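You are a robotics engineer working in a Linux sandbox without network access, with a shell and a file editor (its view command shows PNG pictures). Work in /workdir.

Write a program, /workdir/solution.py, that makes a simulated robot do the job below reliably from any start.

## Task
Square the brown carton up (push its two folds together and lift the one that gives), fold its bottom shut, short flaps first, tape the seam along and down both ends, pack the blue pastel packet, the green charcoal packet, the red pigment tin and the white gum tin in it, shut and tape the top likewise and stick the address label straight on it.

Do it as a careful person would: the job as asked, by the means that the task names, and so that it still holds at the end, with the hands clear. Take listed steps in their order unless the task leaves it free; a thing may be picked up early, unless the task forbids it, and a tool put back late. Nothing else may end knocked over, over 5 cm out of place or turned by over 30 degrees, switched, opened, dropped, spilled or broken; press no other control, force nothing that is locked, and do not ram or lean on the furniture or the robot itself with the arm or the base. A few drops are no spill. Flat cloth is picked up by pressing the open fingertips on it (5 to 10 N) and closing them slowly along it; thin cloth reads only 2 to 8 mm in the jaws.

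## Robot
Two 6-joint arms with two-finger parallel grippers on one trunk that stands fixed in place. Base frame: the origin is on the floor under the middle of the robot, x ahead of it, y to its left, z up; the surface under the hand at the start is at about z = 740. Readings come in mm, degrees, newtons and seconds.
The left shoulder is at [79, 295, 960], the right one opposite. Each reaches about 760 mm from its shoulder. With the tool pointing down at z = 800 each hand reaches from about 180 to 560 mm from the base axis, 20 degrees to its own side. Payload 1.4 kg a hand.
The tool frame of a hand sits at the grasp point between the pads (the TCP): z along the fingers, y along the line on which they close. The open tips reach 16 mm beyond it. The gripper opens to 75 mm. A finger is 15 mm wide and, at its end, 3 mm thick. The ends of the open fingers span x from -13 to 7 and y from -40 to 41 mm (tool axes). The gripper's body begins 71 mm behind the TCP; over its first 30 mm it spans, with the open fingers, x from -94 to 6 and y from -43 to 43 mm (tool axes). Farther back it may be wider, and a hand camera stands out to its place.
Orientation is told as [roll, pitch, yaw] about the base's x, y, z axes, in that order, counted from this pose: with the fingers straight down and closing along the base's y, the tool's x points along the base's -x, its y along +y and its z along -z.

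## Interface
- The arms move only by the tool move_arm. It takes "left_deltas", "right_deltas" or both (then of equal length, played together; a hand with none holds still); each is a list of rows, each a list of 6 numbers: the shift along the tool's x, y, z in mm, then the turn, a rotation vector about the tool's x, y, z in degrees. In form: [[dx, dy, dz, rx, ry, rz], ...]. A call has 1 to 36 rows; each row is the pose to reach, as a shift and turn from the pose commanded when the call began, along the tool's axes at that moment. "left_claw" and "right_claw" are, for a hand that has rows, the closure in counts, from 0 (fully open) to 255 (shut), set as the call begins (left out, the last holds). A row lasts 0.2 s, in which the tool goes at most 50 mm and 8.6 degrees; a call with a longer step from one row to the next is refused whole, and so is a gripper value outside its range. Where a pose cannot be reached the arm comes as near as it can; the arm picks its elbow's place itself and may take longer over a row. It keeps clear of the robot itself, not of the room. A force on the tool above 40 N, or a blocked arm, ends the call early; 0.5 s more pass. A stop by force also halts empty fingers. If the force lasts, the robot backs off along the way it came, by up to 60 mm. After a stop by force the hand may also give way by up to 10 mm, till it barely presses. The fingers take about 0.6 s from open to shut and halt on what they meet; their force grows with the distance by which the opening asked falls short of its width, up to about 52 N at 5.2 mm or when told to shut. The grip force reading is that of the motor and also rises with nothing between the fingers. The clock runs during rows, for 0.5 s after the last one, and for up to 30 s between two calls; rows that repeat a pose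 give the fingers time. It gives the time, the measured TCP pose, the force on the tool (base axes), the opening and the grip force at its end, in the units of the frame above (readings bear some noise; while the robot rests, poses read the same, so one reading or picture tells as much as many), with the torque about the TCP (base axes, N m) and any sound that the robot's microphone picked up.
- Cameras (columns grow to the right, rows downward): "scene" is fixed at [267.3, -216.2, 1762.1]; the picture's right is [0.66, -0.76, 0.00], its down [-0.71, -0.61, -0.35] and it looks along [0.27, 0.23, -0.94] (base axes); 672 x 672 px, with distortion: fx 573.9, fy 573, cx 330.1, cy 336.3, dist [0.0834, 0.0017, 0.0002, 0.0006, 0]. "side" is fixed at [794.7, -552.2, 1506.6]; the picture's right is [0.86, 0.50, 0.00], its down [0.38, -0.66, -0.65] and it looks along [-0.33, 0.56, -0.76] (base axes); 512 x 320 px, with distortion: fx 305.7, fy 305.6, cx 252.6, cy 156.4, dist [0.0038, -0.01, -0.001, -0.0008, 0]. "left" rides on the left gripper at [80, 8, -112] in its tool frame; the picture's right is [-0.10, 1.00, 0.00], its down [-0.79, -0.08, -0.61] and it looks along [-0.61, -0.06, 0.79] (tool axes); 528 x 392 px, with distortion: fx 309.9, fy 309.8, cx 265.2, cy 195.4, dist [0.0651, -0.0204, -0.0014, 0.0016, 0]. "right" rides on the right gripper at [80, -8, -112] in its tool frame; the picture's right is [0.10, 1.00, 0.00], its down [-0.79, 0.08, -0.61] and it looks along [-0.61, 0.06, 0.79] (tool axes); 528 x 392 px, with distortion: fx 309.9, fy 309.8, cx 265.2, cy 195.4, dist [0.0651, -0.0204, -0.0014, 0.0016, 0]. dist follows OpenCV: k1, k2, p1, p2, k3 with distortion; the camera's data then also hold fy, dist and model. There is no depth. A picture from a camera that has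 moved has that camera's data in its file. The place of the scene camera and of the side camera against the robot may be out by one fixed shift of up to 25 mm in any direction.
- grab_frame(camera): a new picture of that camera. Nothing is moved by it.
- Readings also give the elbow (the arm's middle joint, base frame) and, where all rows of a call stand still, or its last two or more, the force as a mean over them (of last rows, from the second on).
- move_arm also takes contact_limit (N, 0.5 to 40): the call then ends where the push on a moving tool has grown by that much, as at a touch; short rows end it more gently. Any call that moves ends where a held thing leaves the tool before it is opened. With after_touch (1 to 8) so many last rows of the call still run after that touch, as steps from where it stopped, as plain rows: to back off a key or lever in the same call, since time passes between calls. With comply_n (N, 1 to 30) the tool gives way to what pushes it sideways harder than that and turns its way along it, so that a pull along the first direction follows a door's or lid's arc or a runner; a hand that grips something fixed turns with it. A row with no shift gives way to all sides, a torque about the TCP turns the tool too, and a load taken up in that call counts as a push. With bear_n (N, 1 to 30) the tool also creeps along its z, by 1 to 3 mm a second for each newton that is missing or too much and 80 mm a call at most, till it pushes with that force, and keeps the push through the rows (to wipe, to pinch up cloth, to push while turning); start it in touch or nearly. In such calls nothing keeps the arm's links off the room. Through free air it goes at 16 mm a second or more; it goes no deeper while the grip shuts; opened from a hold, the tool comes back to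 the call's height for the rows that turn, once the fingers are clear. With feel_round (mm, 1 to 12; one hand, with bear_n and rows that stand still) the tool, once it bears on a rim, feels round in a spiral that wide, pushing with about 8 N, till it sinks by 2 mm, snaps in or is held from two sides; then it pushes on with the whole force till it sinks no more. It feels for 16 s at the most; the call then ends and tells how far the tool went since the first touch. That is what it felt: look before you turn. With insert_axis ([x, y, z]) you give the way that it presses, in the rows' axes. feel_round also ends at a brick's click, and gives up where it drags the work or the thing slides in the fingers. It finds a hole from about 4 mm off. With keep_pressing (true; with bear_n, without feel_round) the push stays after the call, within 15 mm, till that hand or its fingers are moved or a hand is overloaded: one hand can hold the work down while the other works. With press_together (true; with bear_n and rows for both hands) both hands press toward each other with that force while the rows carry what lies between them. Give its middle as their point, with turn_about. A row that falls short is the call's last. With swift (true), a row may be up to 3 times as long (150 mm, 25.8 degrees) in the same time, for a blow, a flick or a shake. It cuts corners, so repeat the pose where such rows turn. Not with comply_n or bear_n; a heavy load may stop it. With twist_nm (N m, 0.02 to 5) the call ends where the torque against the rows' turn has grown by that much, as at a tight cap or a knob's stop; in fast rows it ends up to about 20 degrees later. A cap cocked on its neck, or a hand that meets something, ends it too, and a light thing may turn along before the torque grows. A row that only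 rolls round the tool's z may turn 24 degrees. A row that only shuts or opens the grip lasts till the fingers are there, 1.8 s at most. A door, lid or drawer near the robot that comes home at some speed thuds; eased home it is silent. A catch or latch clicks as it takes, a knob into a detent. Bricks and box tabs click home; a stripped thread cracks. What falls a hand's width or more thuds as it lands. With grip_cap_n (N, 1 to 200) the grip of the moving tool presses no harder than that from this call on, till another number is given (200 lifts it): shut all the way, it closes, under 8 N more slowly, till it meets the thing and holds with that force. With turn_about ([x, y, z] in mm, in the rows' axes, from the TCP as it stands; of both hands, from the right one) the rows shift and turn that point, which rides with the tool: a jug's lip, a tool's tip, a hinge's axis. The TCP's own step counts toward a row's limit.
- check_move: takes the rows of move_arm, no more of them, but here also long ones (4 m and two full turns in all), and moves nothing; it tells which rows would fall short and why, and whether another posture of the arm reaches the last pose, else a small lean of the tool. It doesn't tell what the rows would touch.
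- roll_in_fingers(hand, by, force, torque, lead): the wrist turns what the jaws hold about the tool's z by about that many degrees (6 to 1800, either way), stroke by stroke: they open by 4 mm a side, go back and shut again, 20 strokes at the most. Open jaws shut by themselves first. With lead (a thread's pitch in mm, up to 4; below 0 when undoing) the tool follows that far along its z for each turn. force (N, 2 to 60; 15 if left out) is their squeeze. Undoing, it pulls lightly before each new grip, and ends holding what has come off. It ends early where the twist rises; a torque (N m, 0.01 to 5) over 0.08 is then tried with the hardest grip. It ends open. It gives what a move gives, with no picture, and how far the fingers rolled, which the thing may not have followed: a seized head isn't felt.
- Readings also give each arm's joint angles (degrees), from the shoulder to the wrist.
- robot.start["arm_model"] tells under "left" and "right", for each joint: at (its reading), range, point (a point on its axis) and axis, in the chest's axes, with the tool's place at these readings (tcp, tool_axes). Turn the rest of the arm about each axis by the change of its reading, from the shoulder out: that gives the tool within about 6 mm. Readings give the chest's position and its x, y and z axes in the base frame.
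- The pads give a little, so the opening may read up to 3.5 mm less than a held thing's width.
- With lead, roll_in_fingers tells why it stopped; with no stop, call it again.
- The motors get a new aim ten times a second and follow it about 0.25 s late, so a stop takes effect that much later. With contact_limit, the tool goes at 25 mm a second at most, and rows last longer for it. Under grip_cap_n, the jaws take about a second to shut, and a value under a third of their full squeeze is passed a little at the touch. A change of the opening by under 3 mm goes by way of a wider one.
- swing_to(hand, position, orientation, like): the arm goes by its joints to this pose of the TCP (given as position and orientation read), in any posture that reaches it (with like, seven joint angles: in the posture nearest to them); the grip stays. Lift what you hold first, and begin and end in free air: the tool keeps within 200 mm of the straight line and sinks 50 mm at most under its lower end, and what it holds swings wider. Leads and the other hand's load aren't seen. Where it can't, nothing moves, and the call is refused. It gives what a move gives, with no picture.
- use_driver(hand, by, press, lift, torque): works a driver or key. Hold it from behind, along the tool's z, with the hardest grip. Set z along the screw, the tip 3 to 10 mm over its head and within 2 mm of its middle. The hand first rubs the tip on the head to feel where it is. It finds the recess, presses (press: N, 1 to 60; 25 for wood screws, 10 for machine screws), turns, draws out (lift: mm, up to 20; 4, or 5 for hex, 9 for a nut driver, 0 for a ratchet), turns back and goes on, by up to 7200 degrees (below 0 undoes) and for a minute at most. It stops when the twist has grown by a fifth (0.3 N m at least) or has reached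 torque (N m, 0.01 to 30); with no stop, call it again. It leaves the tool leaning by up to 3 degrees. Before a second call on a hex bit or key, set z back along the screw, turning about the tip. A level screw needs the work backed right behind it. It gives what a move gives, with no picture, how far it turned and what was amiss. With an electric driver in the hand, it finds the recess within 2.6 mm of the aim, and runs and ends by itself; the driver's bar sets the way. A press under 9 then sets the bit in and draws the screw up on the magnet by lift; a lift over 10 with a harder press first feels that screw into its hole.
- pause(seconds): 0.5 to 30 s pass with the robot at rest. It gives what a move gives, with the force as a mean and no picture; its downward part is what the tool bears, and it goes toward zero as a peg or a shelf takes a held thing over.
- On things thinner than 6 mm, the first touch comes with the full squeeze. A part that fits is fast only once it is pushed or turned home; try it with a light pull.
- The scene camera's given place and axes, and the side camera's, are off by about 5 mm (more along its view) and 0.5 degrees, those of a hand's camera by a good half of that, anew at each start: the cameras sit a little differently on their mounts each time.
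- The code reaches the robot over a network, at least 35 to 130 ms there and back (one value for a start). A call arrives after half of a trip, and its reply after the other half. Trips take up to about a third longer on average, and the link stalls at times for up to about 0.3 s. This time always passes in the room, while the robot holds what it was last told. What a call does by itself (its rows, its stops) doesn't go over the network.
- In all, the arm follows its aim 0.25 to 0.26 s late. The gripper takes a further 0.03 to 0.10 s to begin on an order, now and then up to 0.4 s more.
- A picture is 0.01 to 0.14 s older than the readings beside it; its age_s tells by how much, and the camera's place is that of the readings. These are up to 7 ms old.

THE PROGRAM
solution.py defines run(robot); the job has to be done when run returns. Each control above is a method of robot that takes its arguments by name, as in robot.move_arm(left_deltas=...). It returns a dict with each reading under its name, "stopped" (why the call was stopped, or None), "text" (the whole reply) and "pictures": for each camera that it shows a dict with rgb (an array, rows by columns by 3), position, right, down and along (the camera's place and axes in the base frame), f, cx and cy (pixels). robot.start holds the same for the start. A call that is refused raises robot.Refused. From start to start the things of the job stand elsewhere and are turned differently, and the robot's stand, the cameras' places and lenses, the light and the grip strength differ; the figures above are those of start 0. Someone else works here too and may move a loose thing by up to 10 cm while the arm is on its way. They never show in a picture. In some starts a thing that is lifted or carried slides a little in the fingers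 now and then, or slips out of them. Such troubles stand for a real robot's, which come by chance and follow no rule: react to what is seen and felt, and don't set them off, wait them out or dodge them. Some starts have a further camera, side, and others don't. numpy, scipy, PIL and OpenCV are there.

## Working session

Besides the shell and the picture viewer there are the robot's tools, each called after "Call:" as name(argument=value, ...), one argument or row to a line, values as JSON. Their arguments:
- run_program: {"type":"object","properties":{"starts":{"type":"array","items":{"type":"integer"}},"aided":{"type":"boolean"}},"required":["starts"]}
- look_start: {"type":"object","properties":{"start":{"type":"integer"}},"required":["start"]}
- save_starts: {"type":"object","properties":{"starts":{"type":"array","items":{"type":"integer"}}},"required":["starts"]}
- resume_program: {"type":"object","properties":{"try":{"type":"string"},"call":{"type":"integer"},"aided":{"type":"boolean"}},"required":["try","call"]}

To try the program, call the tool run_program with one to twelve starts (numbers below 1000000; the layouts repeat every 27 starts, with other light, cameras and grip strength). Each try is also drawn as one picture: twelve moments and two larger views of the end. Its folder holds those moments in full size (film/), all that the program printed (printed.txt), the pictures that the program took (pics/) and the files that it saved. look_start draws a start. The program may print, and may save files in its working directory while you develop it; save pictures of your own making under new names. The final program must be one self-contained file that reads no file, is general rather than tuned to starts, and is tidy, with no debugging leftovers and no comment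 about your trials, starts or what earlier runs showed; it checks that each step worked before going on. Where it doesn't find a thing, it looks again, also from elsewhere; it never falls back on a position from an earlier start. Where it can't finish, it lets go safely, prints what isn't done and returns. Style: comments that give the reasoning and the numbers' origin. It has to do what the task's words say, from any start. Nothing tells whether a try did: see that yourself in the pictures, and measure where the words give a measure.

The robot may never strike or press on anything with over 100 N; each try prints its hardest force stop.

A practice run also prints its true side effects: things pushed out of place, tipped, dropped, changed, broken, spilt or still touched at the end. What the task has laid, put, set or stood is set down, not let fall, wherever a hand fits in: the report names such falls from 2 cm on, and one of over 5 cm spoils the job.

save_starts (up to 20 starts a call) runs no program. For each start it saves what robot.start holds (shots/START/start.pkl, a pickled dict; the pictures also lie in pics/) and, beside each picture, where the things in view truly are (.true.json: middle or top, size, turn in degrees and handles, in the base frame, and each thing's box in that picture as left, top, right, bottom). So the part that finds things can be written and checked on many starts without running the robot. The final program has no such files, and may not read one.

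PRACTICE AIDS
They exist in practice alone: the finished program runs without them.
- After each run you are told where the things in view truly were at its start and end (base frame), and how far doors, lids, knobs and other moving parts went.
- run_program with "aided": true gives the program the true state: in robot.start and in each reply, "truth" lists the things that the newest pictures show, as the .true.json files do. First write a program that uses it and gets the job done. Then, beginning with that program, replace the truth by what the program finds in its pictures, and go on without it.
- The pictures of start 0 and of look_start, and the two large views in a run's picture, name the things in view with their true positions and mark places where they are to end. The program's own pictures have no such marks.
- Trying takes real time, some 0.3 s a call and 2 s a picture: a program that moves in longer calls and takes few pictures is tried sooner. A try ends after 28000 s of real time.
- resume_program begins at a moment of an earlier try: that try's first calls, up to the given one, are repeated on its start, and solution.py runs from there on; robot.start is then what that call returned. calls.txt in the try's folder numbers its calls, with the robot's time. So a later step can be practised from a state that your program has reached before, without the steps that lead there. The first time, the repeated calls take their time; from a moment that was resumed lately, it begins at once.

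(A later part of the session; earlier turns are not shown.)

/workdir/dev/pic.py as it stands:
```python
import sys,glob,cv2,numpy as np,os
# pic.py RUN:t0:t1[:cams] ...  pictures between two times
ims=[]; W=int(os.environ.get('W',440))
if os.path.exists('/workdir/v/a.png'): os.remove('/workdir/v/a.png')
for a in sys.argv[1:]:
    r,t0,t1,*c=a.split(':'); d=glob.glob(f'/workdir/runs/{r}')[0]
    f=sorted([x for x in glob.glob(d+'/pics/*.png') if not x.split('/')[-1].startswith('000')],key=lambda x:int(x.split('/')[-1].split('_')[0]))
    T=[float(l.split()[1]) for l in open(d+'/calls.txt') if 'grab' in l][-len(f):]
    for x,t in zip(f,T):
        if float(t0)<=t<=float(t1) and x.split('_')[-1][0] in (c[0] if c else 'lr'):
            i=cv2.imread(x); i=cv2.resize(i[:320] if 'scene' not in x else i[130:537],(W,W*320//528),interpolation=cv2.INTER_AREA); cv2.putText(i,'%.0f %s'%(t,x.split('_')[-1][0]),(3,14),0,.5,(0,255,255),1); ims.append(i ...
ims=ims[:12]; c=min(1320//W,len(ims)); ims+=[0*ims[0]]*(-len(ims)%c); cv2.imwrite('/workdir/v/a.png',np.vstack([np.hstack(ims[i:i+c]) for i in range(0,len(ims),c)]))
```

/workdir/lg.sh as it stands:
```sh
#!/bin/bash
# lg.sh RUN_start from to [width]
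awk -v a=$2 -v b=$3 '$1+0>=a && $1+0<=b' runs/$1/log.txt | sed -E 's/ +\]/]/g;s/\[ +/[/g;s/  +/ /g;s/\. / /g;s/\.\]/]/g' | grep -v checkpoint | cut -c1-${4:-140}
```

```bash
cd /workdir && ./lg.sh 078_start39 100 260 200 | tail -22; awk '$1>712&&$1<760' runs/078_start39/moves.txt | cut -c1-220; W=400 python dev/pic.py 078_start39:100:235:l
```

```text
103.0 fit 20 share 0.49 [700.8 -260.4 740] -87.2 moved [-1.2 -4.4 0] 
103.0 fit 20 share 0.94 [650.2 46.6 815] -73.5 moved [0.2 -1.4 0] 
103.0 fit 20 share 0.81 [436.1 1.6 740] 87.9 moved [-1.9 1.6 0] 
103.0 fit 20 share 0.69 [330.6 80.5 740] 60.1 moved [0.6 0.5 0] 
103.0 fit 20 share 0.72 [498.8 148.7 740] 0.0 moved [0.8 0.7 0] 
103.0 fit 20 share 0.76 [520.2 -22.7 740] 0.0 moved [2.2 1.3 0] 
103.0 fit 20 share 0.80 [398.2 -225.8 740] -54.8 moved [2.6 -7.7 0] [2 0 0 0 0 0 0 0 0]
103.0 find the things | c 452,-276,760 hd -60 up -22,-25,94 lw=2
103.0 > shift_good left green packet
126.9 fit 1 share 0.87 [331.3 83.6 740] 60.3 moved [0.6 3.1 0] 
148.4 > shift_good left red tin
151.1 fit 1 share 0.78 [500.8 150 740] 0.0 moved [2 1.4 0] 
172.6 > shift_good left blue packet
177.3 fit 1 share 0.91 [435.8 0.5 740] 87.8 moved [-0.3 -1 0] 
199.1 > shift_good left white tin
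202.5 fit 1 share 0.77 [523.5 -22 740] 0.0 moved [3.3 0.8 0] 
224.9 clear the table | c 449,-278,764 hd -49 up -30,11,95 lw=2
224.9 > drag carton 6
229.3 fit 2 share 0.69 [398.4 -226.4 740] -55.3 moved [0.2 -0.6 0] [2 0 0 0 0 0 0 0 0]
247.5 fit 2 share 0.79 [432.1 -80.2 740] -82.2 moved [-3 -5.7 0] [2 0 0 0 0 0 0 0 0]
247.5 > press_open 142
251.6 fit 2 share 0.70 [432.4 -81.7 740] -82.4 moved [0.3 -1.5 0] [2 0 0 0 0 0 0 0 0]
715.3 travel<take R 272,-558,1071 e 2,-5,1 F 0,-1,0 ft 0,1,-2 o 0 lag 13 q3 95; L 337,350,801 e -3,0,1 F 1,2,-6 ft 1,0,2 o 75 lag 7 q3 128;
716.4 take<pack L 337,350,783 e -3,1,0 F 1,1,-3 ft 0,0,1 o 75 lag 5 q3 130;
717.4 settle<take L 341,348,782 e 2,-1,-1 F 0,0,-2 ft -3,-1,1 o 75 lag 9 q3 130;
718.4 settle<take L 343,351,785 e 3,1,2 F -1,1,0 ft -4,-1,0 o 75 lag 4 q3 129;
719.4 settle<take L 341,350,784 e 1,1,1 F -1,0,-3 ft 0,0,2 o 75 lag 12 q3 129;
721.0 take<pack L 338,350,746 e -2,1,1 F 1,1,-5 ft 0,0,1 o 75 lag 5 q3 132;
723.8 grip<take L 340,350,745 e 0,1,0 F 0,1,-4 ft 0,1,4 o 54 lag 6 q3 132;
725.0 take<pack L 339,350,760 e -1,1,-1 F 0,-1,7 ft -1,0,-4 o 54 lag 13 q3 131;
726.0 pack<attempt L 346,350,797 e 6,1,1 F -1,-1,5 ft -1,1,-4 o 54 lag 9 q3 128;
728.2 travel<pack L 470,245,929 e 0,0,0 F 0,0,-1 ft 0,0,-1 o 29 lag 0 q3 98;
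729.5 draw_back<recover L 469,252,925 e -1,7,-4 F -2,-2,4 ft -2,0,0 o 0 lag 7 q3 98; R 273,-563,1075 e 1,-4,2 F 1,-2,-1 ft -1,3,-3 o 0 lag 12 q3 94;
730.9 grip<draw_back L 469,253,925 e -1,8,-4 F -2,-2,4 ft -4,1,0 o 15 lag 8 q3 98;
732.3 grip<draw_back R 273,-564,1077 e 1,-5,4 F 1,-2,-1 ft -2,2,-3 o 15 lag 10 q3 94;
734.5 draw_back<recover L 454,263,1002 e 5,7,-4 F -3,-1,4 ft 3,-1,2 o 15 lag 9 q3 103; R 241,-531,1132 e -2,-5,2 F 0,1,1 ft 0,-2,2 o 15 lag 2 q3 98;
736.5 grip<recover L 454,262,1000 e 4,6,-5 F -3,-1,4 ft 0,0,0 o 75 lag 10 q3 104;
738.5 travel<hunt R 271,-550,1068 e 0,2,-2 F 0,0,-1 ft -2,2,-5 o 15 lag 6 q3 95;
741.1 travel<look L 405,387,924 e 0,0,-1 F 2,1,-6 ft 0,0,1 o 75 lag 6 q3 115;
742.9 travel<take L 373,325,800 e -1,1,0 F 1,0,-1 ft 0,1,1 o 75 lag 6 q3 119;
744.1 take<pack L 373,328,784 e -1,3,1 F 1,1,-5 ft 0,-1,2 o 75 lag 8 q3 121;
745.1 settle<take L 374,323,782 e 1,-2,-1 F 0,0,-4 ft -1,0,2 o 75 lag 10 q3 121;
746.1 settle<take L 372,327,782 e -1,2,-1 F -1,1,-3 ft -1,0,1 o 75 lag 10 q3 121;
747.1 settle<take L 371,323,782 e -2,-2,-1 F 0,-1,1 ft 2,1,-2 o 75 lag 5 q3 121;
748.8 take<pack L 372,326,776 e -1,1,31 F 4,4,-28 ft -7,-4,28 o 74 lag 39 q3 121;
753.8 grip<take L 406,334,778 e 33,9,33 F 2,2,-24 ft -2,-1,23 o 0 lag 55 q3 121;
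755.0 take<pack L 396,329,779 e 23,4,18 F -1,0,-8 ft 1,-1,5 o 0 lag 19 q3 121;
756.0 draw_back<recover L 398,327,780 e 2,-2,1 F 1,0,4 ft 0,0,-2 o 0 lag 18 q3 120; R 272,-549,1074 e 1,2,1 F 1,0,-1 ft -1,1,-4 o 15 lag 4 q3 94;
757.4 grip<draw_back L 399,328,781 e 3,-1,2 F 0,0,4 ft -1,0,-2 o 15 lag 16 q3 120;
758.8 grip<draw_back R 272,-548,1073 e 0,3,1 F 1,0,-1 ft -1,1,-4 o 30 lag 4 q3 94;
```

```bash
cd /workdir && cat src/20_arm.py src/35_things.py src/65_places.py | head -330; ls runs/078_start39 runs/078_start39/film
```

```text
# ---------------------------------------------------------------- the arms

HANDS = ("left", "right")
SIDE = {"left": -1, "right": 1}
# The six joints that move (the third reading is a dummy), their ranges, and the link lengths
# from robot.start["arm_model"].  The ranges of the first two are cut to keep the elbow off the trunk,
# and that of the third to keep it from the straight, where the joints' friction reads as a great force.
JOINTS = [0, 1, 3, 4, 5, 6]
RANGE = np.array([[-75, 110], [-38, 118], [30, 175], [-88, 88], [2, 178], [-118, 118]], float)
UPPER_ARM, FOREARM, FOREARM_CRANK, WRIST = 264.0, 252.25, 13.76, 74.0
FLANGE = vec(44, 0, 166.3)
DOWN = np.diag([-1.0, 1.0, -1.0])

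Chain = namedtuple("Chain", "place axes points hinges")


def shoulder(hand):
    return vec(60, -300 * SIDE[hand], 960)


def nominal_chain(hand, q):
    """Tool pose, joint places and joint axes as the robot reckons them, for any array of postures."""
    s = SIDE[hand]
    q1, q2, q3, q4, q5, q6 = np.moveaxis(q, -1, 0)
    swing = rz(s * q1)
    out, across, up = np.moveaxis(swing, -1, 0)

    def link(length, angle):
        c, sn = cs(np.asarray(angle)[..., None])
        return length * (sn * out + c * up)

    p1 = shoulder(hand) + 0 * out
    p2 = p1 + 20 * out
    p3 = p2 + link(UPPER_ARM, q2)
    p4 = p3 + link(FOREARM, q2 + q3 - FOREARM_CRANK)
    p5 = p4 + link(WRIST, q2 + q3 + q4)
    wrist = swing @ about(1, q2 + q3 + q4)
    R = wrist @ about(0, s * (q5 - 90)) @ rz(s * q6)
    return Chain(p5 + R @ FLANGE, R, np.stack([p1, p2, p3, p4, p5, p5], -2),
                 np.stack([s * up, across, across, across, s * wrist[..., 0], s * R[..., 2]], -2))


def nominal_joints(hand, place, R):
    """Joint angles for a tool pose, and by how many mm the arm could stretch further."""
    s = SIDE[hand]
    w = place - R @ FLANGE - shoulder(hand)
    swing = np.degrees(np.arctan2(w[..., 1], w[..., 0]))
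    Q = rz(-swing) @ R
    pitch = wrap(np.degrees(np.arctan2(Q[..., 0, 2], Q[..., 2, 2])) - 120) + 120
    r = np.hypot(w[..., 0], w[..., 1]) - 20 - WRIST * cs(pitch)[1]
    z = w[..., 2] - WRIST * cs(pitch)[0]
    span = np.hypot(r, z)
    bend = np.arccos(np.clip((span ** 2 - UPPER_ARM ** 2 - FOREARM ** 2) / (2 * UPPER_ARM * FOREARM), -1, 1))
    q2 = np.degrees(np.arctan2(r, z) - np.arctan2(FOREARM * np.sin(bend), UPPER_ARM + FOREARM * np.cos(bend)))
    q3 = np.degrees(bend) + FOREARM_CRANK
    q5 = 90 + s * np.degrees(np.arcsin(np.clip(-Q[..., 1, 2], -1, 1)))
    q6 = s * np.degrees(np.arctan2(Q[..., 1, 0], Q[..., 1, 1]))
    return np.stack([s * swing, q2, q3, pitch - q2 - q3, q5, q6], -1), UPPER_ARM + FOREARM - span


def torques(chain, point, force):
    """Joint torques in N m from a force at a point."""
    return (np.cross(chain.hinges, point[..., None, :] - chain.points) * np.asarray(force)[..., None, :]).sum(-1) / 1000


def gravity_torques(chain, load):
    """Torques from the arm's own weight (rough link weights in N) and from a load (weight, place in the tool)."""
    P = chain.points
    total = torques(chain, chain.place + chain.axes @ vec(-35, 0, -100), -7 * Z)
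    total += torques(chain, chain.place + chain.axes @ load[1], -load[0] * Z)
    for k, weight in ((4, 4.6), (3, 8.5), (2, 12.0)):
        total += torques(chain, (P[..., k - 1, :] + P[..., k, :]) / 2, -weight * Z) * (np.arange(6) < k)
    return total


NO_LOAD, NOTHING = (0.0, ORIGIN), np.zeros((0, 4))
# Where the hand cameras are said to sit, in the tool's axes.
MOUNT = {"left": (vec(80, 7.8, -111.5), from_rotvec(vec(-28.47, -31.35, 91.73))),
         "right": (vec(80, -7.8, -111.5), from_rotvec(vec(-30.55, -27.72, 81.14)))}
# The true hand lies off the read one.  The errors that explain this, to about 1 mm and 0.2 degrees:
# six joint offsets, shift and tilt of the arm's foot, shift and tilt of the camera, and the
# bending of joints 2 to 5 in degrees per N m.  Their usual values and spreads:
ERRORS = vec(0, 0, 0, 0, 0, 0, 0, 0, -3, 0, -0.8, 0, 0, 0, 0, 0, 0, 0, 0.06, 0.1, 0.2, 0.5)
ERROR_SPREAD = vec(1, 1, 1.2, 2.7, 2.7, 2.7, 11, 4, 4, 0.4, 0.5, 0.2, 1.8, 1.8, 1.8, 0.35, 0.35, 0.35,
                   0.05, 0.12, 0.3, 0.4)


def hand_balls(opening):
    """Balls (x, y, z, radius in the tool's axes) that cover the gripper and its camera, fingertips first."""
    # For each distance from the tip: the radius, and the places along the finger's breadth.
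    rows = ((4, 3, (-3, 4)), (14, 4, (-15, -6, 3)), (28, 5, (-29, -13, 2)), (43, 8, (-42, -21, -1)),
            (59, 11, (-68, -36, -4)))
    fingers = [(x, s * (opening / 2 + r - 1), 16 - t, r) for t, r, xs in rows for x in xs for s in (-1, 1)]
    plate = [(x, y, -81, 20) for x in (-74, -44, -14) for y in (-23, 23)]
    corners = [(x, y, z, 7) for x in (-87, -1) for y in (-36, 36) for z in (-67, -94)]
    motor = [(-44, 0, z, 33) for z in (-125, -165)]
    camera = [(15, 0, -122, 12), (45, 0, -122, 12), (82, 0, -120, 25)]
    return vec(*fingers, *plate, *corners, *motor, *camera)


TIP_BALLS = 10
TIP = vec(0, 0, 16)


class Arm:
    """One arm: its true geometry as far as it is known, and what it holds."""

    def __init__(self, hand):
        self.hand = hand
        self.errors = ERRORS.copy()
        self.opening = 75.0
        self.empty()

    def empty(self):
        self.point = TIP            # the point in the tool's axes that goals refer to
        self.load = NO_LOAD
        self.held = NOTHING         # balls that cover what it holds

    def bending(self, q, errors, load):
        torque = gravity_torques(nominal_chain(self.hand, q), load)
        give = np.concatenate([0 * errors[..., :1], errors[..., 18:], 0 * errors[..., :1]], -1)
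        # The last joints also have a little play, taken up on the side to which gravity pulls.
        return errors[..., :6] + give * torque + vec(0, 0, 0, 0.05, 0.1, 0.2) * np.tanh(torque / 0.05)

    def chain(self, q, errors=None, load=None):
        """The true arm at the read joint angles q."""
        errors = self.errors if errors is None else errors
        c = nominal_chain(self.hand, q + self.bending(q, errors, load or self.load))
        tilt, foot = from_rotvec(errors[..., 9:12]), shoulder(self.hand)
        shift = foot + errors[..., 6:9] - tilt @ foot
        return Chain(apply(tilt, c.place) + shift, tilt @ c.axes,
                     c.points @ transposed(tilt) + shift[..., None, :], c.hinges @ transposed(tilt))

    def pose(self, q):
        c = self.chain(q)
        return c.place + c.axes @ self.point, c.axes

    def camera(self, q, errors=None, load=None):
        errors = self.errors if errors is None else errors
        return stepped(chained(self.chain(q, errors, load), MOUNT[self.hand]), errors[..., 12:18])

    def joints(self, place, R):
        """Read joint angles that truly give the pose, and their margin to the arm's limits in degrees."""
        back, foot = from_rotvec(self.errors[9:12]).T, shoulder(self.hand)
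        place = (place - R @ self.point - foot - self.errors[6:9]) @ back.T + foot
        q, stretch = nominal_joints(self.hand, place, back @ R + 0 * place[..., None])
        q = q - self.bending(q - self.errors[:6], self.errors, self.load)
        return q, np.minimum(np.minimum(q - RANGE[:, 0], RANGE[:, 1] - q).min(-1), stretch / 2)

    def balls(self, q, opening=None):
        """Centres and radii of balls that cover the hand, what it holds and the arm."""
        c = self.chain(q)
        own = np.vstack([hand_balls(self.opening if opening is None else opening), self.held])
        P = c.points
        # The root of the upper arm is left out: it sits on the bench and can reach nothing else.
        links = [P[..., k, :] + t * (P[..., k + 1, :] - P[..., k, :])
                 for k, ts in ((1, (0.6, 0.8, 1)), (2, np.arange(1, 7) / 6), (3, (1,))) for t in ts]
        centres = np.concatenate([c.place[..., None, :] + own[:, :3] @ transposed(c.axes), np.stack(links, -2)], -2)
        return centres, np.r_[own[:, 3], np.full(len(links), 42.0)]


# The carton's own axes: x along the long walls, y from the front wall to the back wall, z from the
# bottom to the top.  The sizes are inner ones, as the walls hinge at their inner faces.
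LENGTH, WIDTH, HEIGHT, BOARD, FLAP = 240.0, 170.0, 101.0, 3.5, 86.0
FLAT_CORNER = 2.0


def carton_side(length, hinge, slit):
    half = length / 2
    return (block(-half, half, -BOARD / 2, BOARD / 2, -hinge, hinge), hinge,
            block(slit - half, half - slit, -BOARD / 2, BOARD / 2, 0, FLAP))


# Front, right, back, left.  The short flaps hinge one board lower, so that the long ones lie on them.
SIDES = [carton_side(LENGTH, HEIGHT / 2, 4), carton_side(WIDTH, HEIGHT / 2 - BOARD, 3)] * 2
CORNER, BOTTOM, TOP = 0, slice(1, 5), slice(5, 9)


def carton_parts(pose, shape):
    """shape: the angle between the front and left walls, then the folds of the bottom and the top flaps."""
    corner = shape[CORNER]
    end = WIDTH / 2 * vec(*cs(corner), 0)
    walls = ((-end, 0), (LENGTH / 2 * X, corner), (end, 180), (-LENGTH / 2 * X, 180 + corner))
    parts = []
    for (middle, angle), (wall, hinge, flap), bottom, top in zip(walls, SIDES, shape[BOTTOM], shape[TOP]):
        R = rz(angle)
        frame = chained(pose, (middle - BOARD / 2 * R[:, 1], R))
        parts += [Part(wall, frame, "brown"),
                  Part(flap, chained(frame, (-hinge * Z, about(0, bottom + 180))), "brown"),
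                  Part(flap, chained(frame, (hinge * Z, about(0, -top))), "brown")]
    return parts


def lying_carton_parts(pose, shape):
    """The carton on its front wall.  The pose is that wall's middle on the table, x toward the right fold."""
    upright = chained(pose, (BOARD * Z, about(0, 90)))
    return carton_parts(chained(upright, (WIDTH / 2 * vec(*cs(shape[CORNER]), 0), np.eye(3))), shape)


def rigid(*pieces):
    """The build function of a thing made of fixed (shape, colour) pieces."""
    return lambda pose, shape: [Part(piece, pose, colour) for piece, colour in pieces]


# The goods, each from the middle of its foot; x runs along a packet.
GOODS = {"blue packet": rigid((block(-50, 50, -27, 27, 0, 24), "blue")),
         "green packet": rigid((block(-55, 55, -17, 17, 0, 22), "green")),
         "red tin": rigid((drum(0, 0, 24, 0, 42), None), (drum(0, 0, 23, 0, 29), "red"), (drum(0, 0, 24, 29, 41), "red"),
                          (drum(0, 0, 18.5, 41.8, 42.2), "white")),
         "white tin": rigid((drum(0, 0, 21, 0, 36), "pale"), (drum(0, 0, 21, 35.6, 36), "white"))}
# The tape gun, from the middle of its roller: x from the handle to the nose, z up as it lies on its side.
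gun_parts = rigid((block(-295, -168, 23, 44, -14.5, 14.5), "red"), (drum(-107, 60.5, 54, -24, 24), "orange"),
                  (drum(-107, 60.5, 37, 24, 24.4), "red"), (drum(-107, 60.5, 37, -24.4, -24), "red"),
                  (drum(0, 0, 11, 25, 25.4), "black"), (drum(0, 0, 11, -25.4, -25), "black"),
                  (block(-60, 12, -12, 30, -26, 26), None), (block(-185, -160, 40, 80, -29, -20), None))
GUN_HEIGHT = 29
# What shows only when the gun is held up: the steel plate on which it lies, and the tape round the roller.
gun_underside_parts = rigid((Prism([(-183, 15), (0, -6), (4, 2), (-75, 77), (-183, 77)], -29, -26), "pale"),
                            (Prism([(-53, 60), (-10.5, -6.5), (-5, -11.5), (3, -12), (10, -7), (12, 2)], -24, 24), "orange"))
# The label from its middle, and the feeder from the middle of its foot; y runs from the label's free end.
LABEL = block(-38, 38, -57, 57, -0.3, 0.3)
label_parts = rigid((LABEL, "white"))
# From close by, a label that fills the picture no longer looks whiter than the rest.
near_label_parts = rigid((LABEL, "pale"))
feeder_parts = rigid((block(-58, 58, -50, 58, 0, 74), "black"))
LABEL_ON_FEEDER = (vec(0, -26, 75), np.eye(3))
# The instruction card, from the middle of its lower edge: a strip along that edge, its face, and with room for its stand.
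card_foot_parts = rigid((block(-210, 210, 0, 50, 0, 2), "white"))


def card_face_parts(pose, shape):
    return [Part(block(-210, 210, 0, 2, 0, 305), chained(pose, (ORIGIN, about(0, -30))), "white")]


def card_parts(pose, shape):
    return [Part(block(-213, 213, -3, 30, 0, 305), card_face_parts(pose, shape)[0].pose, None)]


# ---------------------------------------------------------------- where to work

def free_plan(outlines, edges=(0, 1000)):
    """A function that tells how far points are from the convex hulls of the outlines and from the table's edges."""
    free = ((PLAN[..., 0] > edges[0]) & (PLAN[..., 1] < edges[1])).astype(np.uint8)
    for points in outlines:
        cv2.fillConvexPoly(free, cv2.convexHull(((points - PLAN[0, 0])[:, 1::-1] / CELL).round().astype(np.int32)), 0)
    distances = CELL * cv2.distanceTransform(free, cv2.DIST_L2, 5)

    def gap(points):
        cells = ((points - PLAN[0, 0])[..., :2] / CELL).round().astype(int).clip(0, np.array(free.shape) - 1)
        return distances[cells[..., 0], cells[..., 1]]
    return gap


def on_table(x, y, yaw):
    return np.stack(np.broadcast_arrays(x, y, TABLE), -1), rz(yaw)


def carried(pose, points):
    return pose[0][..., None, :] + points @ transposed(pose[1])


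# The outline of the flat carton, and of that with room for a fingertip beside each fold.
FLAT_OUTLINE = vec(*[(x, y, 0) for x in np.linspace(-120, 290, 18) for y in (-137, 137)],
                   *[(x, y, 0) for x in (-120, 290) for y in np.linspace(-137, 137, 12)])
SQUARING_OUTLINE = np.vstack([FLAT_OUTLINE, [(x, y, 0) for x in (-175, 325) for y in (-40, 0, 40)]])
FOOTPRINT = block(-124, 124, -89, 89, 0, 1).corners


def squaring_merit(scene, poses):
    """How well the flat carton lies for both hands, and so that the right one can get at its bottom flaps after."""
    (x, y, _), yaw = poses[0].T, heading(poses[1][:, :, 0].T)
    others, arms = scene.parts("carton", *GOODS), scene.body.arms
    model = Thing(lying_carton_parts, (ORIGIN, np.eye(3)), SOUGHT["carton"][0].shape)
    clear = free_plan([corners_of(part) for part in others])(carried(poses, SQUARING_OUTLINE)).min(-1)
    # Leaning outward, a gripper's body comes down low beside the carton.
    hands = np.min([ease(arms[hand], *chained(poses, fold_goal(model, hand, angle, out=out)[:2]), Room(others), touching=True)
                    for hand in HANDS for angle, out in ((0, 17), (0, 0), (85, 0))], 0)
    starts = [[part[0] for part in swing_up(squared(model), model.pose, along, 40)] for along in (-30, 0, 30)]
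    lifting = np.max([ease(arms["right"], *chained(poses, start), Room(others)) for start in starts], 0)
    return (np.minimum(clear - 22, 0) / 10 + np.minimum(x - max(430, scene.edges[0] + 75), 0) / 25
            + hands.clip(min=-6) + lifting.clip(min=-3)
            - ((x - 440) / 70) ** 2 - ((y + 70) / 75) ** 2 - ((yaw + 88) / 14) ** 2)


def choose_places(scene):
    """Where the carton is squared, folded and taped, and where the left hand can reach down into it."""
    spots = on_table(*grid(np.arange(380, 500, 6.0), np.arange(-160, 30, 8.0), np.arange(-100, -69, 3.0)))
    k = np.argmax(squaring_merit(scene, spots))
    scene.squaring_spot = spots[0][k], spots[1][k]
    scene.taping_spots = [choose_taping_spot(scene, lower) for lower in ((0, 0), (90, 90))]
    # Pointing straight down, the left hand reaches 470 mm from its shoulder; its end wall lies 120 mm nearer.
    x = max(390, scene.edges[0] + 92)
    scene.packing_spot, scene.folding_spot = (on_table(x, 300 - np.sqrt(max(0, reach ** 2 - (x - 60) ** 2)), -90)
                                              for reach in (440, 520))


def carton_zones(scene):
    """The parts of the table that the carton is going to pass over."""
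    squaring = np.vstack([carried(pose, SQUARING_OUTLINE) for pose in (scene.squaring_spot, scene.things["carton"].pose)])
    spots = scene.folding_spot, scene.packing_spot, *scene.taping_spots
    working = np.vstack([carried(pose, FOOTPRINT) for pose in spots])
    return [squaring, working] if scene.things["carton"].build is lying_carton_parts else [working]
runs/078_start39:
calls.txt
ck_00_103.00.bin
ck_01_224.90.bin
ck_02_285.30.bin
ck_03_314.20.bin
ck_04_379.50.bin
ck_05_449.30.bin
ck_06_630.00.bin
ck_07_710.30.bin
film
film.png
log.txt
moves.txt
pics
printed.txt
solution.py
views.bin

runs/078_start39/film:
00_0s.png
01_58s.png
02_127s.png
03_202s.png
04_287s.png
05_405s.png
06_558s.png
07_754s.png
08_881s.png
09_1093s.png
10_1277s.png
11_1547s.png
```

View /workdir/v/a.png

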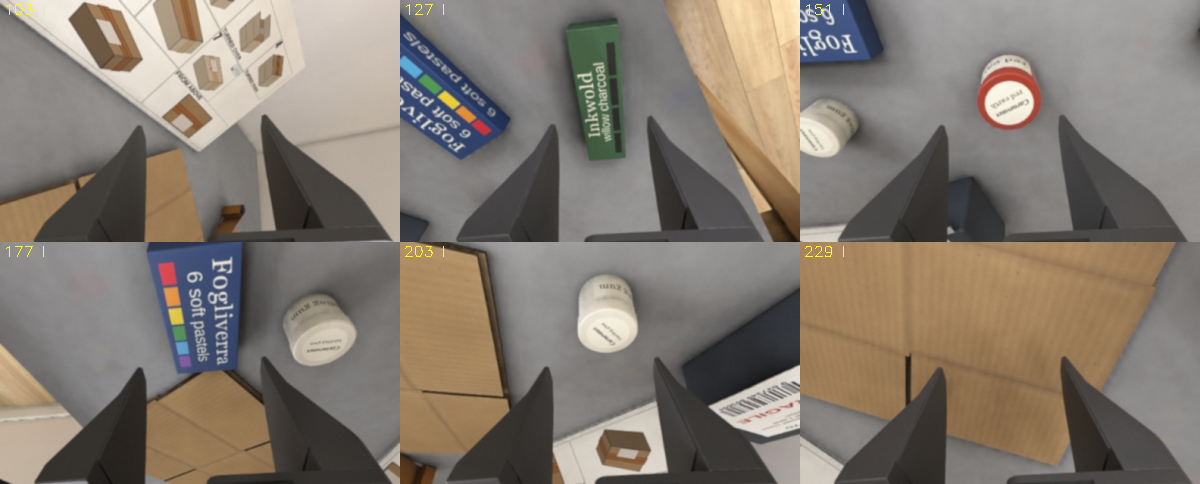

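View /workdir/runs/078_start39/film.png

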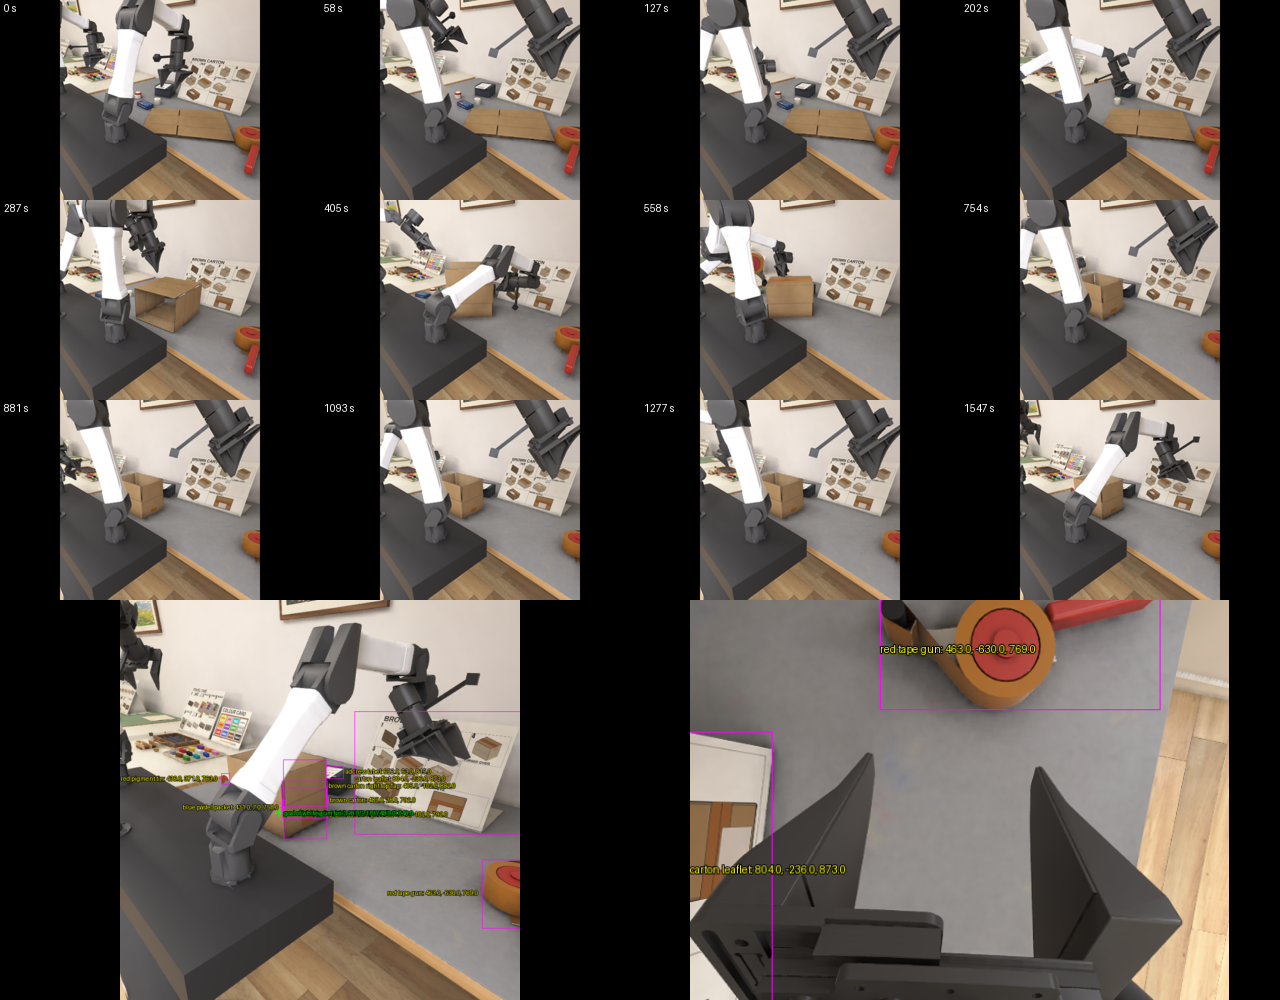

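```bash
cd /workdir && for d in runs/0[4-7]*_start*; do if [ -f $d/log.txt ]; then grep -aH -B2 -A0 -E "held thing left|not in the fingers" $d/log.txt | grep -aE "held thing|not in the f|> " | cut -c1-140; fi; done | head -70; ls runs | wc -l
```

```text
runs/056_start2/log.txt-572.1 > pack blue packet
runs/056_start2/log.txt:589.8 ! pack the blue packet is not in the fingers
runs/057_start4/log.txt-648.8 > take_gun
runs/057_start4/log.txt:659.7 ! take_gun the gun is not in the fingers
runs/067_start20/log.txt-688.0 > shift_good left green packet
runs/067_start20/log.txt:708.3 ! shift_good the green packet is not in the fingers
runs/067_start20/log.txt:708.3 ! pack the green packet is not in the fingers
runs/069_start11/log.txt-542.2 > pack blue packet
runs/069_start11/log.txt:557.9 STOP stopped in row 3 (left hand): the held thing left the tool; the commanded pose is now the measured one [
runs/071_start27/log.txt-247.4 > shift_good left white tin
runs/071_start27/log.txt:263.7 ! shift_good the white tin is not in the fingers
runs/074_start34/log.txt-647.1 > pack blue packet
runs/074_start34/log.txt:665.8 STOP stopped in row 9 (left hand): the held thing left the tool; the commanded pose is now the measured one [
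runs/078_start37/log.txt-704.6 > pack red tin
runs/078_start37/log.txt:720.5 STOP stopped in row 3 (left hand): the held thing left the tool; the commanded pose is now the measured one [
runs/078_start38/log.txt-637.1 > pack blue packet
runs/078_start38/log.txt:650.5 STOP stopped in row 2 (left hand): the held thing left the tool; the commanded pose is now the measured one [
runs/078_start39/log.txt-710.3 > pack blue packet
runs/078_start39/log.txt:728.2 STOP stopped in row 8 (left hand): the held thing left the tool; the commanded pose is now the measured one [
runs/078_start39/log.txt-741.1 > pack blue packet
runs/078_start39/log.txt:755.0 ! pack the blue packet is not in the fingers
runs/078_start39/log.txt-765.9 > pack blue packet
runs/078_start39/log.txt:780.1 ! pack the blue packet is not in the fingers
157
```

```bash
cd /workdir && cat src/45_finding.py src/30_shapes.py && sed -n 1,310p src/40_vision.py
```

```text
# ---------------------------------------------------------------- finding things on the table

# The table as a plan of square cells; rows run along x, columns along y.
CELL = 4.0
PLAN = np.stack(np.meshgrid(np.arange(110, 950, CELL), np.arange(-760, 600, CELL), [0.0], indexing="ij"), -1)[:, :, 0]


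def corners_of(part):
    return part.pose[0] + part.shape.corners @ part.pose[1].T


def outline_of(thing):
    return np.vstack([corners_of(part) for part in thing.parts()])


def colour_plan(eyes, views, colour, height, known=()):
    """How far the views agree, from 0 to 1, that each cell has the colour; known parts are looked past."""
    total, count = 0, 0.5
    for view in views:
        camera = eyes.camera(view)
        covered = np.zeros(view.free.shape, np.float32)
        # What has no colour in the model, as the card at the back, can only be mistaken for something white.
        for part in (part for part in known if part.colour or colour == "white"):
            corners, depths = view.project(camera, corners_of(part))
            if depths.min() > 20:
                cv2.fillConvexPoly(covered, cv2.convexHull(corners.astype(np.int32)), 1)
        pixels, depth = view.project(camera, PLAN + height * Z)
        seen = view.shows(pixels, depth) & (view.sample(covered, pixels) == 0)
        total = total + seen * likeness(colour, view.sample(view.image, pixels))
        count = count + seen
    return (total / count).astype(np.float32)


def table_edges(eyes, views):
    """x of the table's front edge and y of its left one: where the plan turns grey along most of a line."""
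    grey = colour_plan(eyes, views, "grey", TABLE)
    xs, ys = PLAN[:, 0, 0], PLAN[0, :, 1]
    step = np.r_[-np.linspace(0.2, 1, 8), np.linspace(1, 0.2, 8)]
    front = xs[np.correlate(grey[xs < 500][:, np.abs(ys + 100) < 500].mean(1), step).argmax() + 8] - CELL / 2
    near = (xs > front + 20) & (xs < 540)
    return front, ys[ys > 350][np.correlate(grey[near][:, ys > 350].mean(0), step).argmin() + 8] - CELL / 2


def candidates(eyes, views, thing, yaws, edges, known, count=3):
    """Poses at which the thing's footprint has its colours and the band round it has not, the best first."""
    scores = np.zeros((len(yaws), *PLAN.shape[:2]), np.float32)
    for colour in sorted({part.colour for part in thing.parts()} - {None, "pale"}):
        pieces = [corners_of(part) - thing.place for part in thing.parts() if part.colour == colour]
        corners = np.vstack(pieces)
        # A white thing shows best by its lit top, the others by their sides.
        height = corners[:, 2].max() if colour == "white" else corners[:, 2].mean()
        plan = colour_plan(eyes, views, colour, thing.place[2] + height, known)
        # The floor tells nothing: it is as brown as a carton that juts out over it.
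        plan[(PLAN[..., 0] < edges[0]) | (PLAN[..., 1] > edges[1])] = 0.5 * (colour == "brown")
        half = int(norm(corners).max() / CELL) + 6
        for score, yaw in zip(scores, yaws):
            inside = np.zeros((2 * half + 1,) * 2, np.float32)
            for piece in pieces:
                cells = (piece @ rz(yaw).T)[:, 1::-1] / CELL + half
                cv2.fillConvexPoly(inside, cv2.convexHull((16 * cells).astype(np.int32)), 1, shift=4)
            band = cv2.dilate(inside, np.ones((9, 9))) - inside
            score += cv2.filter2D(plan, -1, inside / inside.sum() - band / band.sum(), borderType=cv2.BORDER_REPLICATE)
    for _ in range(count):
        k, i, j = np.unravel_index(scores.argmax(), scores.shape)
        yield Thing(thing.build, (PLAN[i, j] + thing.place[2] * Z, rz(yaws[k]) @ thing.axes), thing.shape), scores.max()
        scores[:, norm(PLAN - PLAN[i, j]) < 40] = -1


# ---------------------------------------------------------------- shapes

class Prism:
    """A convex outline (anticlockwise) drawn out along z."""

    def __init__(self, outline, z0, z1):
        a = np.array(outline, float)
        n = len(a)
        side = unit(np.roll(a, -1, 0) - a)
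        self.corners = np.vstack([np.c_[a, np.full(n, z0)], np.c_[a, np.full(n, z1)]])
        self.normals = np.vstack([np.c_[side[:, 1], -side[:, 0], np.zeros(n)], -Z, Z])
        self.offsets = (self.normals @ self.corners.T).max(1)
        i = np.arange(n)
        j = (i + 1) % n
        # Each edge: its two corners and its two faces.
        self.edges = np.vstack([np.c_[i, j, i, np.full(n, n)], np.c_[i + n, j + n, i, np.full(n, n + 1)],
                                np.c_[j, j + n, i, j]])
        low, high = self.corners.min(0), self.corners.max(0)
        self.middle, self.half = (low + high) / 2, (high - low) / 2
        self.thin = self.half.min() < 3

    def hides(self, eye, points):
        """Which of the points (own axes) lie behind this body or in it, seen from the eye."""
        gap = self.offsets - 0.3 - self.normals @ eye
        rate = (points - eye) @ self.normals.T
        t = gap / np.where(np.abs(rate) < 1e-9, 1e-9, rate)
        return np.where(rate < 0, t, 0).max(1) < np.where(rate >= 0, t, 1).min(1).clip(max=1)


def block(x0, x1, y0, y1, z0, z1):
    return Prism([(x0, y0), (x1, y0), (x1, y1), (x0, y1)], z0, z1)


def drum(x, y, radius, z0, z1):
    c, s = cs(np.arange(0, 360, 15))
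    return Prism(np.c_[x + radius * c, y + radius * s], z0, z1)


# A part without a colour is only kept clear of, not looked for.
Part = namedtuple("Part", "shape pose colour")


# ---------------------------------------------------------------- pictures

def finger_hulls(opening):
    """Convex pieces that cover the hand as its camera sees it (tool axes)."""
    # Distance from the tip, least x and thickness of a finger, read off the pictures.
    cuts = ((0, -6, 2), (26, -32, 7), (64, -75, 25), (90, -94, 27))
    hulls = []
    for s in (-1, 1):
        rings = [[(x, s * (opening / 2 + y), 16 - t) for x in (low, 7) for y in (0, thick)] for t, low, thick in cuts]
        hulls += [vec(*a, *b) for a, b in zip(rings, rings[1:])]
    return hulls + [block(-94, 6, -50, 50, -85, -61).corners]


class View:
    """One picture of a hand camera, with the posture in which it was taken."""

    def __init__(self, picture, arm, q, opening, other_arm):
        self.hand, self.q, self.load = arm.hand, q, arm.load
        self.rgb = np.asarray(picture["rgb"])
        self.focal = vec(picture["f"], picture.get("fy", picture["f"]))
        self.centre = vec(picture["cx"], picture["cy"])
        self.dist = np.asarray(picture.get("dist", np.zeros(5)), float)
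        self.size = vec(*self.rgb.shape[1::-1])
        hand_mask = self.hand_mask(opening)
        hidden = cv2.dilate(hand_mask, np.ones((11, 11), np.uint8))
        if len(arm.held):
            outline = cv2.convexHull(self.project(MOUNT[arm.hand], arm.held[:, :3])[0].astype(np.int32))
            cv2.polylines(cv2.fillConvexPoly(hidden, outline, 1), [outline], True, 1, 24)
        for pixel, depth, radius in zip(*self.project(arm.camera(q), other_arm[0]), other_arm[1]):
            if depth > radius + 5 and np.abs(pixel - self.centre).max() < 480:
                cv2.circle(hidden, tuple(pixel.astype(int).tolist()), int(self.focal[0] * (radius + 5) / depth), 1, -1)
        self.free = hidden == 0
        # The fingers are neutral grey, which gives the camera's colour cast.
        own = self.rgb[cv2.erode(hand_mask, np.ones((25, 25), np.uint8)) > 0].mean(0)
        self.image = cv2.GaussianBlur((self.rgb * own.mean() / own).astype(np.float32), (0, 0), 0.8)
        self.image = np.dstack([self.image, table_brightness(self.image, self.free)])

    def hand_mask(self, opening):
        mask = np.zeros(self.rgb.shape[:2], np.uint8)
        for hull in finger_hulls(opening):
            cv2.fillConvexPoly(mask, cv2.convexHull(self.project(MOUNT[self.hand], hull)[0].astype(np.int32)), 1)
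        return mask

    def project(self, camera, points):
        """Pixels and depths of points."""
        p = (points - camera[0]) @ camera[1]
        depth = p[..., 2]
        x, y = (np.clip(p[..., k] / np.maximum(depth, 1), -1.6, 1.6) for k in (0, 1))
        k1, k2, p1, p2, k3 = self.dist
        r2 = np.minimum(x * x + y * y, 1.5)
        gain = 1 + r2 * (k1 + r2 * (k2 + r2 * k3))
        bent = (x * gain + 2 * p1 * x * y + p2 * (r2 + 2 * x * x), y * gain + 2 * p2 * x * y + p1 * (r2 + 2 * y * y))
        return np.stack(bent, -1) * self.focal + self.centre, depth

    def shows(self, pixels, depth):
        inside = (depth > 30) & (pixels > 3).all(-1) & (pixels < self.size - 4).all(-1)
        i = np.clip(pixels, 0, self.size - 1).astype(int)
        return inside & self.free[i[..., 1], i[..., 0]]

    def sample(self, image, pixels):
        p = pixels.astype(np.float32)
        return cv2.remap(image, p[..., 0], p[..., 1], cv2.INTER_LINEAR, borderMode=cv2.BORDER_REPLICATE)


def ramp(value, zero, one):
    return np.clip((value - zero) / (one - zero), 0, 1)


# Brightness, red against blue, and green against both.  Of the logarithms, shade changes only the first.
OPPONENT = vec([1 / 3, 1 / 3, 1 / 3], [1, 0, -1], [-0.5, 1, -0.5]).T


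def tones(rgb):
    return np.moveaxis(np.log(rgb + 10) @ OPPONENT, -1, 0)


def table_brightness(image, free):
    """How bright the grey table is, or would be, at each pixel; sunlight falls on parts of it."""
    light, warm, green = tones(image[::4, ::4])
    greyness = free[::4, ::4] / (0.005 + (warm + 0.04) ** 2 + green ** 2) + 1e-3
    level = np.median(light[greyness >= np.percentile(greyness, 92)])
    for _ in range(4):
        weight = greyness / (1 + ((light - level) / 0.2) ** 2) ** 2
        level = cv2.GaussianBlur(weight * light, (0, 0), 11) / cv2.GaussianBlur(weight, (0, 0), 11)
    return cv2.resize(level, image.shape[1::-1]).astype(np.float32)


def likeness(colour, pixels):
    """How well pixels (red, green, blue, the table's brightness) suit a colour, from 0 to 1."""
    light, warm, green = tones(pixels[..., :3])
    light = light - pixels[..., 3]
    neutral = ramp(np.abs(warm - 0.05), 0.4, 0.3) * ramp(np.abs(green), 0.16, 0.1)
    return {"brown": ramp(warm, 0.15, 0.35) * ramp(green, -0.25, -0.12),
            "orange": ramp(warm, 0.55, 0.75),
            "red": ramp(warm, 0.3, 0.55) * ramp(green, -0.08, -0.2),
            "green": ramp(green, 0.05, 0.14) * ramp(warm, 0.25, 0.1),
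            "blue": ramp(warm, -0.15, -0.35),
            "grey": ramp(np.abs(warm + 0.02), 0.2, 0.1) * ramp(np.abs(light), 0.5, 0.2),
            "pale": ramp(light, -0.7, -0.35) * neutral,
            "black": ramp(light, -0.3, -0.6) * neutral,
            "white": ramp(light, 0.03, 0.3) * neutral}[colour]


# ---------------------------------------------------------------- fitting a model to the edges in pictures

def edge_points(view, camera, parts, spacing):
    """Points on those edges of the parts that the view should show: part, own place, outward step."""
    found = []
    for k, (shape, pose, _) in enumerate(parts):
        eye = (camera[0] - pose[0]) @ pose[1]
        facing = shape.normals @ eye > shape.offsets
        a, b = shape.corners[shape.edges[:, 0]], shape.corners[shape.edges[:, 1]]
        outline = facing[shape.edges[:, 2]] != facing[shape.edges[:, 3]]
        count = norm(np.cross(unit(a - eye), unit(b - eye))) * view.focal[0] / spacing
        for i in np.flatnonzero(outline & (count > 0.3) & (norm(b - a) > 4)):
            n = int(min(count[i], 40)) + 1
            own = a[i] + np.outer((np.arange(n) + 0.5) / n, b[i] - a[i])
            out = unit(np.cross(b[i] - a[i], a[i] - eye))
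            out *= np.sign(out @ (a[i] - shape.middle))
            found.append(np.c_[np.full(n, k), own, np.tile(out, (n, 1)), np.tile(unit(b[i] - a[i]), (n, 1))])
    found = np.vstack(found or [np.zeros((0, 10))])
    index, own, out, along = found[:, 0].astype(int), found[:, 1:4], found[:, 4:7], found[:, 7:]
    keep = view.shows(*view.project(camera, placed(parts, index, own)))
    # Left out too: edges that are hidden, and those where a part of the same colour carries on flush.
    beside = placed(parts, index, own + 1.5 * out)
    colours = np.array([part.colour for part in parts])[index, None]
    for shape, pose, colour in parts:
        behind = beside + np.where(colours == colour, 3, -3) * unit(beside - camera[0])
        keep &= ~shape.hides((camera[0] - pose[0]) @ pose[1], (behind - pose[0]) @ pose[1])
    return index[keep], own[keep], out[keep], along[keep]


def placed(parts, index, own):
    places, axes = (np.array([part.pose[k] for part in parts]) for k in (0, 1))
    return places[index] + apply(axes[index], own)


def edge_candidates(view, pixels, normals, colours, reach):
    """Offsets along the normals and strengths (0 to 1) of the five best edges near each pixel."""
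    steps = np.arange(-reach - 4, reach + 5.0)
    line = pixels[:, None] + steps[:, None] * normals[:, None]
    tangents = normals[:, None, ::-1] * vec(1, -1)
    samples = np.mean([view.sample(view.image, line + t * tangents) for t in (-3, -1, 1, 3)], 0)
    rgb = samples[..., :3]
    slope = norm((rgb[:, 4:-2] - rgb[:, 2:-4]) @ OPPONENT * vec(1, 1.5, 2))
    here, before, after = slope[:, 1:-1], slope[:, :-2], slope[:, 2:]
    # A step of a tenth of the brightness counts as half an edge; of white things, which glare, half as much.
    faint = np.where(colours == "white", 0.05, 0.1)[:, None] * (rgb[:, 4:-4].mean(-1) + 15)
    strength = (here >= before) * (here > after) * here ** 2 / (here ** 2 + faint ** 2)
    strength *= view.shows(line[:, 4:-4], np.inf)
    for colour in set(colours):
        strength[colours == colour] *= 0.25 + 0.75 * likeness(colour, samples[colours == colour, 1:-7])
    offsets = steps[4:-4] + 0.5 * (before - after) / np.minimum(before - 2 * here + after, -1e-6)
    best = np.argsort(-strength * np.exp(-(steps[4:-4] / reach) ** 2 / 2), 1)[:, :5]
    return np.take_along_axis(offsets, best, 1).clip(-reach, reach), np.take_along_axis(strength, best, 1)


def best_match(J, offsets, strengths, mean, cov, tries):
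    """The change of the unknowns that lays most points on edges.

    Robust least squares with a shrinking tolerance, begun from many draws of the prior.
    """
    information = np.linalg.inv(cov)
    draws = np.random.default_rng(0).standard_normal((tries, len(mean))) @ np.linalg.cholesky(cov).T
    change = np.vstack([0 * mean, mean + draws[1:]])
    spread = np.sqrt(np.median(((J @ cov) * J).sum(1))) if tries > 1 else 3
    products = (J[:, :, None] * J[:, None, :]).reshape(len(J), -1)
    for tolerance in np.geomspace(max(spread / 2, 2), 1.0, 9):
        miss = offsets - (change @ J.T)[..., None]
        votes = strengths / (1 + (miss / (2 * tolerance)) ** 2) ** 2
        pick = votes.argmax(-1)[..., None]
        vote, miss = np.take_along_axis(votes, pick, -1)[..., 0], np.take_along_axis(miss, pick, -1)[..., 0]
        weight = vote / tolerance ** 2
        H = (weight @ products).reshape(len(change), len(mean), -1)
        g = (weight * miss) @ J + apply(H, change)
        change = np.linalg.solve(H + information, (g + information @ mean)[..., None])[..., 0]
    k = np.argmax(vote.sum(1) - 0.5 * (((change - mean) @ information) * (change - mean)).sum(1))
    return change[k], H[k], g[k], vote[k]


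Match = namedtuple("Match", "camera x H g share points")


def match_view(view, model, camera, x, cov):
    """Fit camera pose and model to one picture, given their joint covariance.

    H and g hold what the picture says: a change d from the fitted values costs d H d - 2 g d.
    """
    prior_camera, prior_x, match = camera, x, None
    for tries in (60, 12, 1):
        parts = model(x)
        index, own, out, along = edge_points(view, camera, parts, 7)
        if len(index) < 10:
            return None
        points = placed(parts, index, own)
        pixels = view.project(camera, points)[0]
        tangents = unit(view.project(camera, placed(parts, index, own + 0.1 * along))[0] - pixels)
        normals = tangents[:, ::-1] * vec(1, -1)
        normals *= np.sign(((view.project(camera, placed(parts, index, own + out))[0] - pixels) * normals).sum(1))[:, None]
        moved = [view.project(stepped(camera, step), points)[0] for step in 0.01 * np.eye(6)]
        moved += [view.project(camera, placed(model(x + step), index, own))[0] for step in 0.01 * np.eye(len(x))]
        J = ((np.array(moved) - pixels) * normals).sum(-1).T / 0.01
        spread = np.sqrt(np.percentile(((J @ cov) * J).sum(1), 80))
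        reach = int({60: np.clip(2.5 * spread, 8, 90), 12: np.clip(spread / 2, 6, 16), 1: 5}[tries])
        colours = np.array([part.colour for part in parts])[index]
        mean = np.r_[pose_step(camera, prior_camera), prior_x - x]
        offsets, strengths = edge_candidates(view, pixels, normals, colours, reach)
        change, H, g, vote = best_match(J, offsets, strengths, mean, cov, tries if tries == 60 else 1)
        camera, x = stepped(camera, change[:6]), x + change[6:]
        match = Match(camera, x, H, g - H @ change, vote.mean(), (pixels + (J @ change)[:, None] * normals, vote))
    return match


class Thing:
    """A model at a pose; build(pose, shape) gives its parts, shape being its angles or other variable measures."""

    def __init__(self, build, pose, shape=()):
        self.build, self.pose, self.shape = build, pose, np.array(shape, float)
        self.share = 0.0        # how much of its outline was found on edges when it was fitted
        self.support = 0.0      # the points of its outline that were found, less half of those that were not
        self.faint = False      # whether it has been missed in a picture although it was there

    @property
    def place(self):
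        return self.pose[0]

    @property
    def axes(self):
        return self.pose[1]

    def parts(self):
        return self.build(self.pose, self.shape)

    def changed(self, change):
        return Thing(self.build, (self.place + change[:3], from_rotvec(change[3:6]) @ self.axes), self.shape + change[6:])


# What the arm's error model leaves unexplained at the camera.
JITTER = vec(1, 1, 1, 0.2, 0.2, 0.2)


class Eyes:
    """Fits things to pictures, and with them the errors of both arms."""

    def __init__(self, arms):
        self.arms = arms
        self.cov = np.diag(np.tile(ERROR_SPREAD, 2) ** 2)

    def camera(self, view):
        return self.arms[view.hand].camera(view.q, load=view.load)

    def fit(self, thing, views, spread, learn=False, least=0.4):
        """The thing as the views show it.  spread: how far its shift, turn and shape may be off (0: known)."""
        spread = np.asarray(spread, float)
        free = np.eye(len(spread))[spread > 0]
        n, m = len(ERRORS), len(free)
        prior = np.r_[self.arms["left"].errors, self.arms["right"].errors, np.zeros(m)]
        information = block_diag(np.linalg.inv(self.cov), np.diag(spread[spread > 0] ** -2))
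        jitter = np.diag(np.r_[JITTER, np.zeros(m)] ** 2)

        def model(x):
            return [part for part in thing.changed(x @ free).parts() if part.colour]

        def expected(view, z):
            own = n * HANDS.index(view.hand)
            trials = z[own:own + n] + 0.01 * np.eye(n + 1, n, -1)
            places, axes = self.arms[view.hand].camera(view.q, trials, view.load)
            T = np.zeros((6 + m, len(z)))
            T[:6, own:own + n] = pose_step((places[0], axes[0]), (places[1:], axes[1:])).T / 0.01
            T[6:, 2 * n:] = np.eye(m)
            return (places[0], axes[0]), T

        def solve(matches, z):
            H, g = information.copy(), information @ (prior - z)
            for k, match in matches.items():
                camera, T = expected(views[k], z)
                miss = np.r_[pose_step(match.camera, camera), z[2 * n:] - match.x]
                soften = np.linalg.inv(np.eye(6 + m) + match.H @ jitter)
                H += T.T @ soften @ match.H @ T
                g += T.T @ soften @ (match.g - match.H @ miss)
            cov = np.linalg.inv(H)
            return z + cov @ g, cov

        # Each view is matched with the help of those before it, then again with the help of all the others.
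        # Any of the first few may lead, in case the leading one locks on to something else.
        best = None
        for lead in range(min(3, len(views))):
            matches, z, tried = {}, prior, {}
            for k in [*np.roll(range(len(views)), -lead)] * min(2, len(views)):
                matches.pop(k, None)
                z, cov = solve(matches, z)
                camera, T = expected(views[k], z)
                match = tried[k] = match_view(views[k], model, camera, z[2 * n:], T @ cov @ T.T + jitter)
                if match and match.share > least:
                    matches[k] = match
                    z = solve(matches, z)[0]
            votes = [match.points[1] for match in tried.values() if match]
            share = np.concatenate(votes).mean() if matches else 0.0
            if best is None or share > best[0]:
                best = share, sum(map(len, votes)), solve(matches, z)
            if len(matches) == len(votes) and share > least + 0.2:
                break
        share, count, (z, cov) = best
        found = thing.changed(z[2 * n:] @ free)
        found.share, found.support = share, (share - 1 / 3) * count
        if learn and share > least + 0.15:
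            self.arms["left"].errors, self.arms["right"].errors, self.cov = z[:n], z[n:2 * n], cov[:2 * n, :2 * n]
        return found
```

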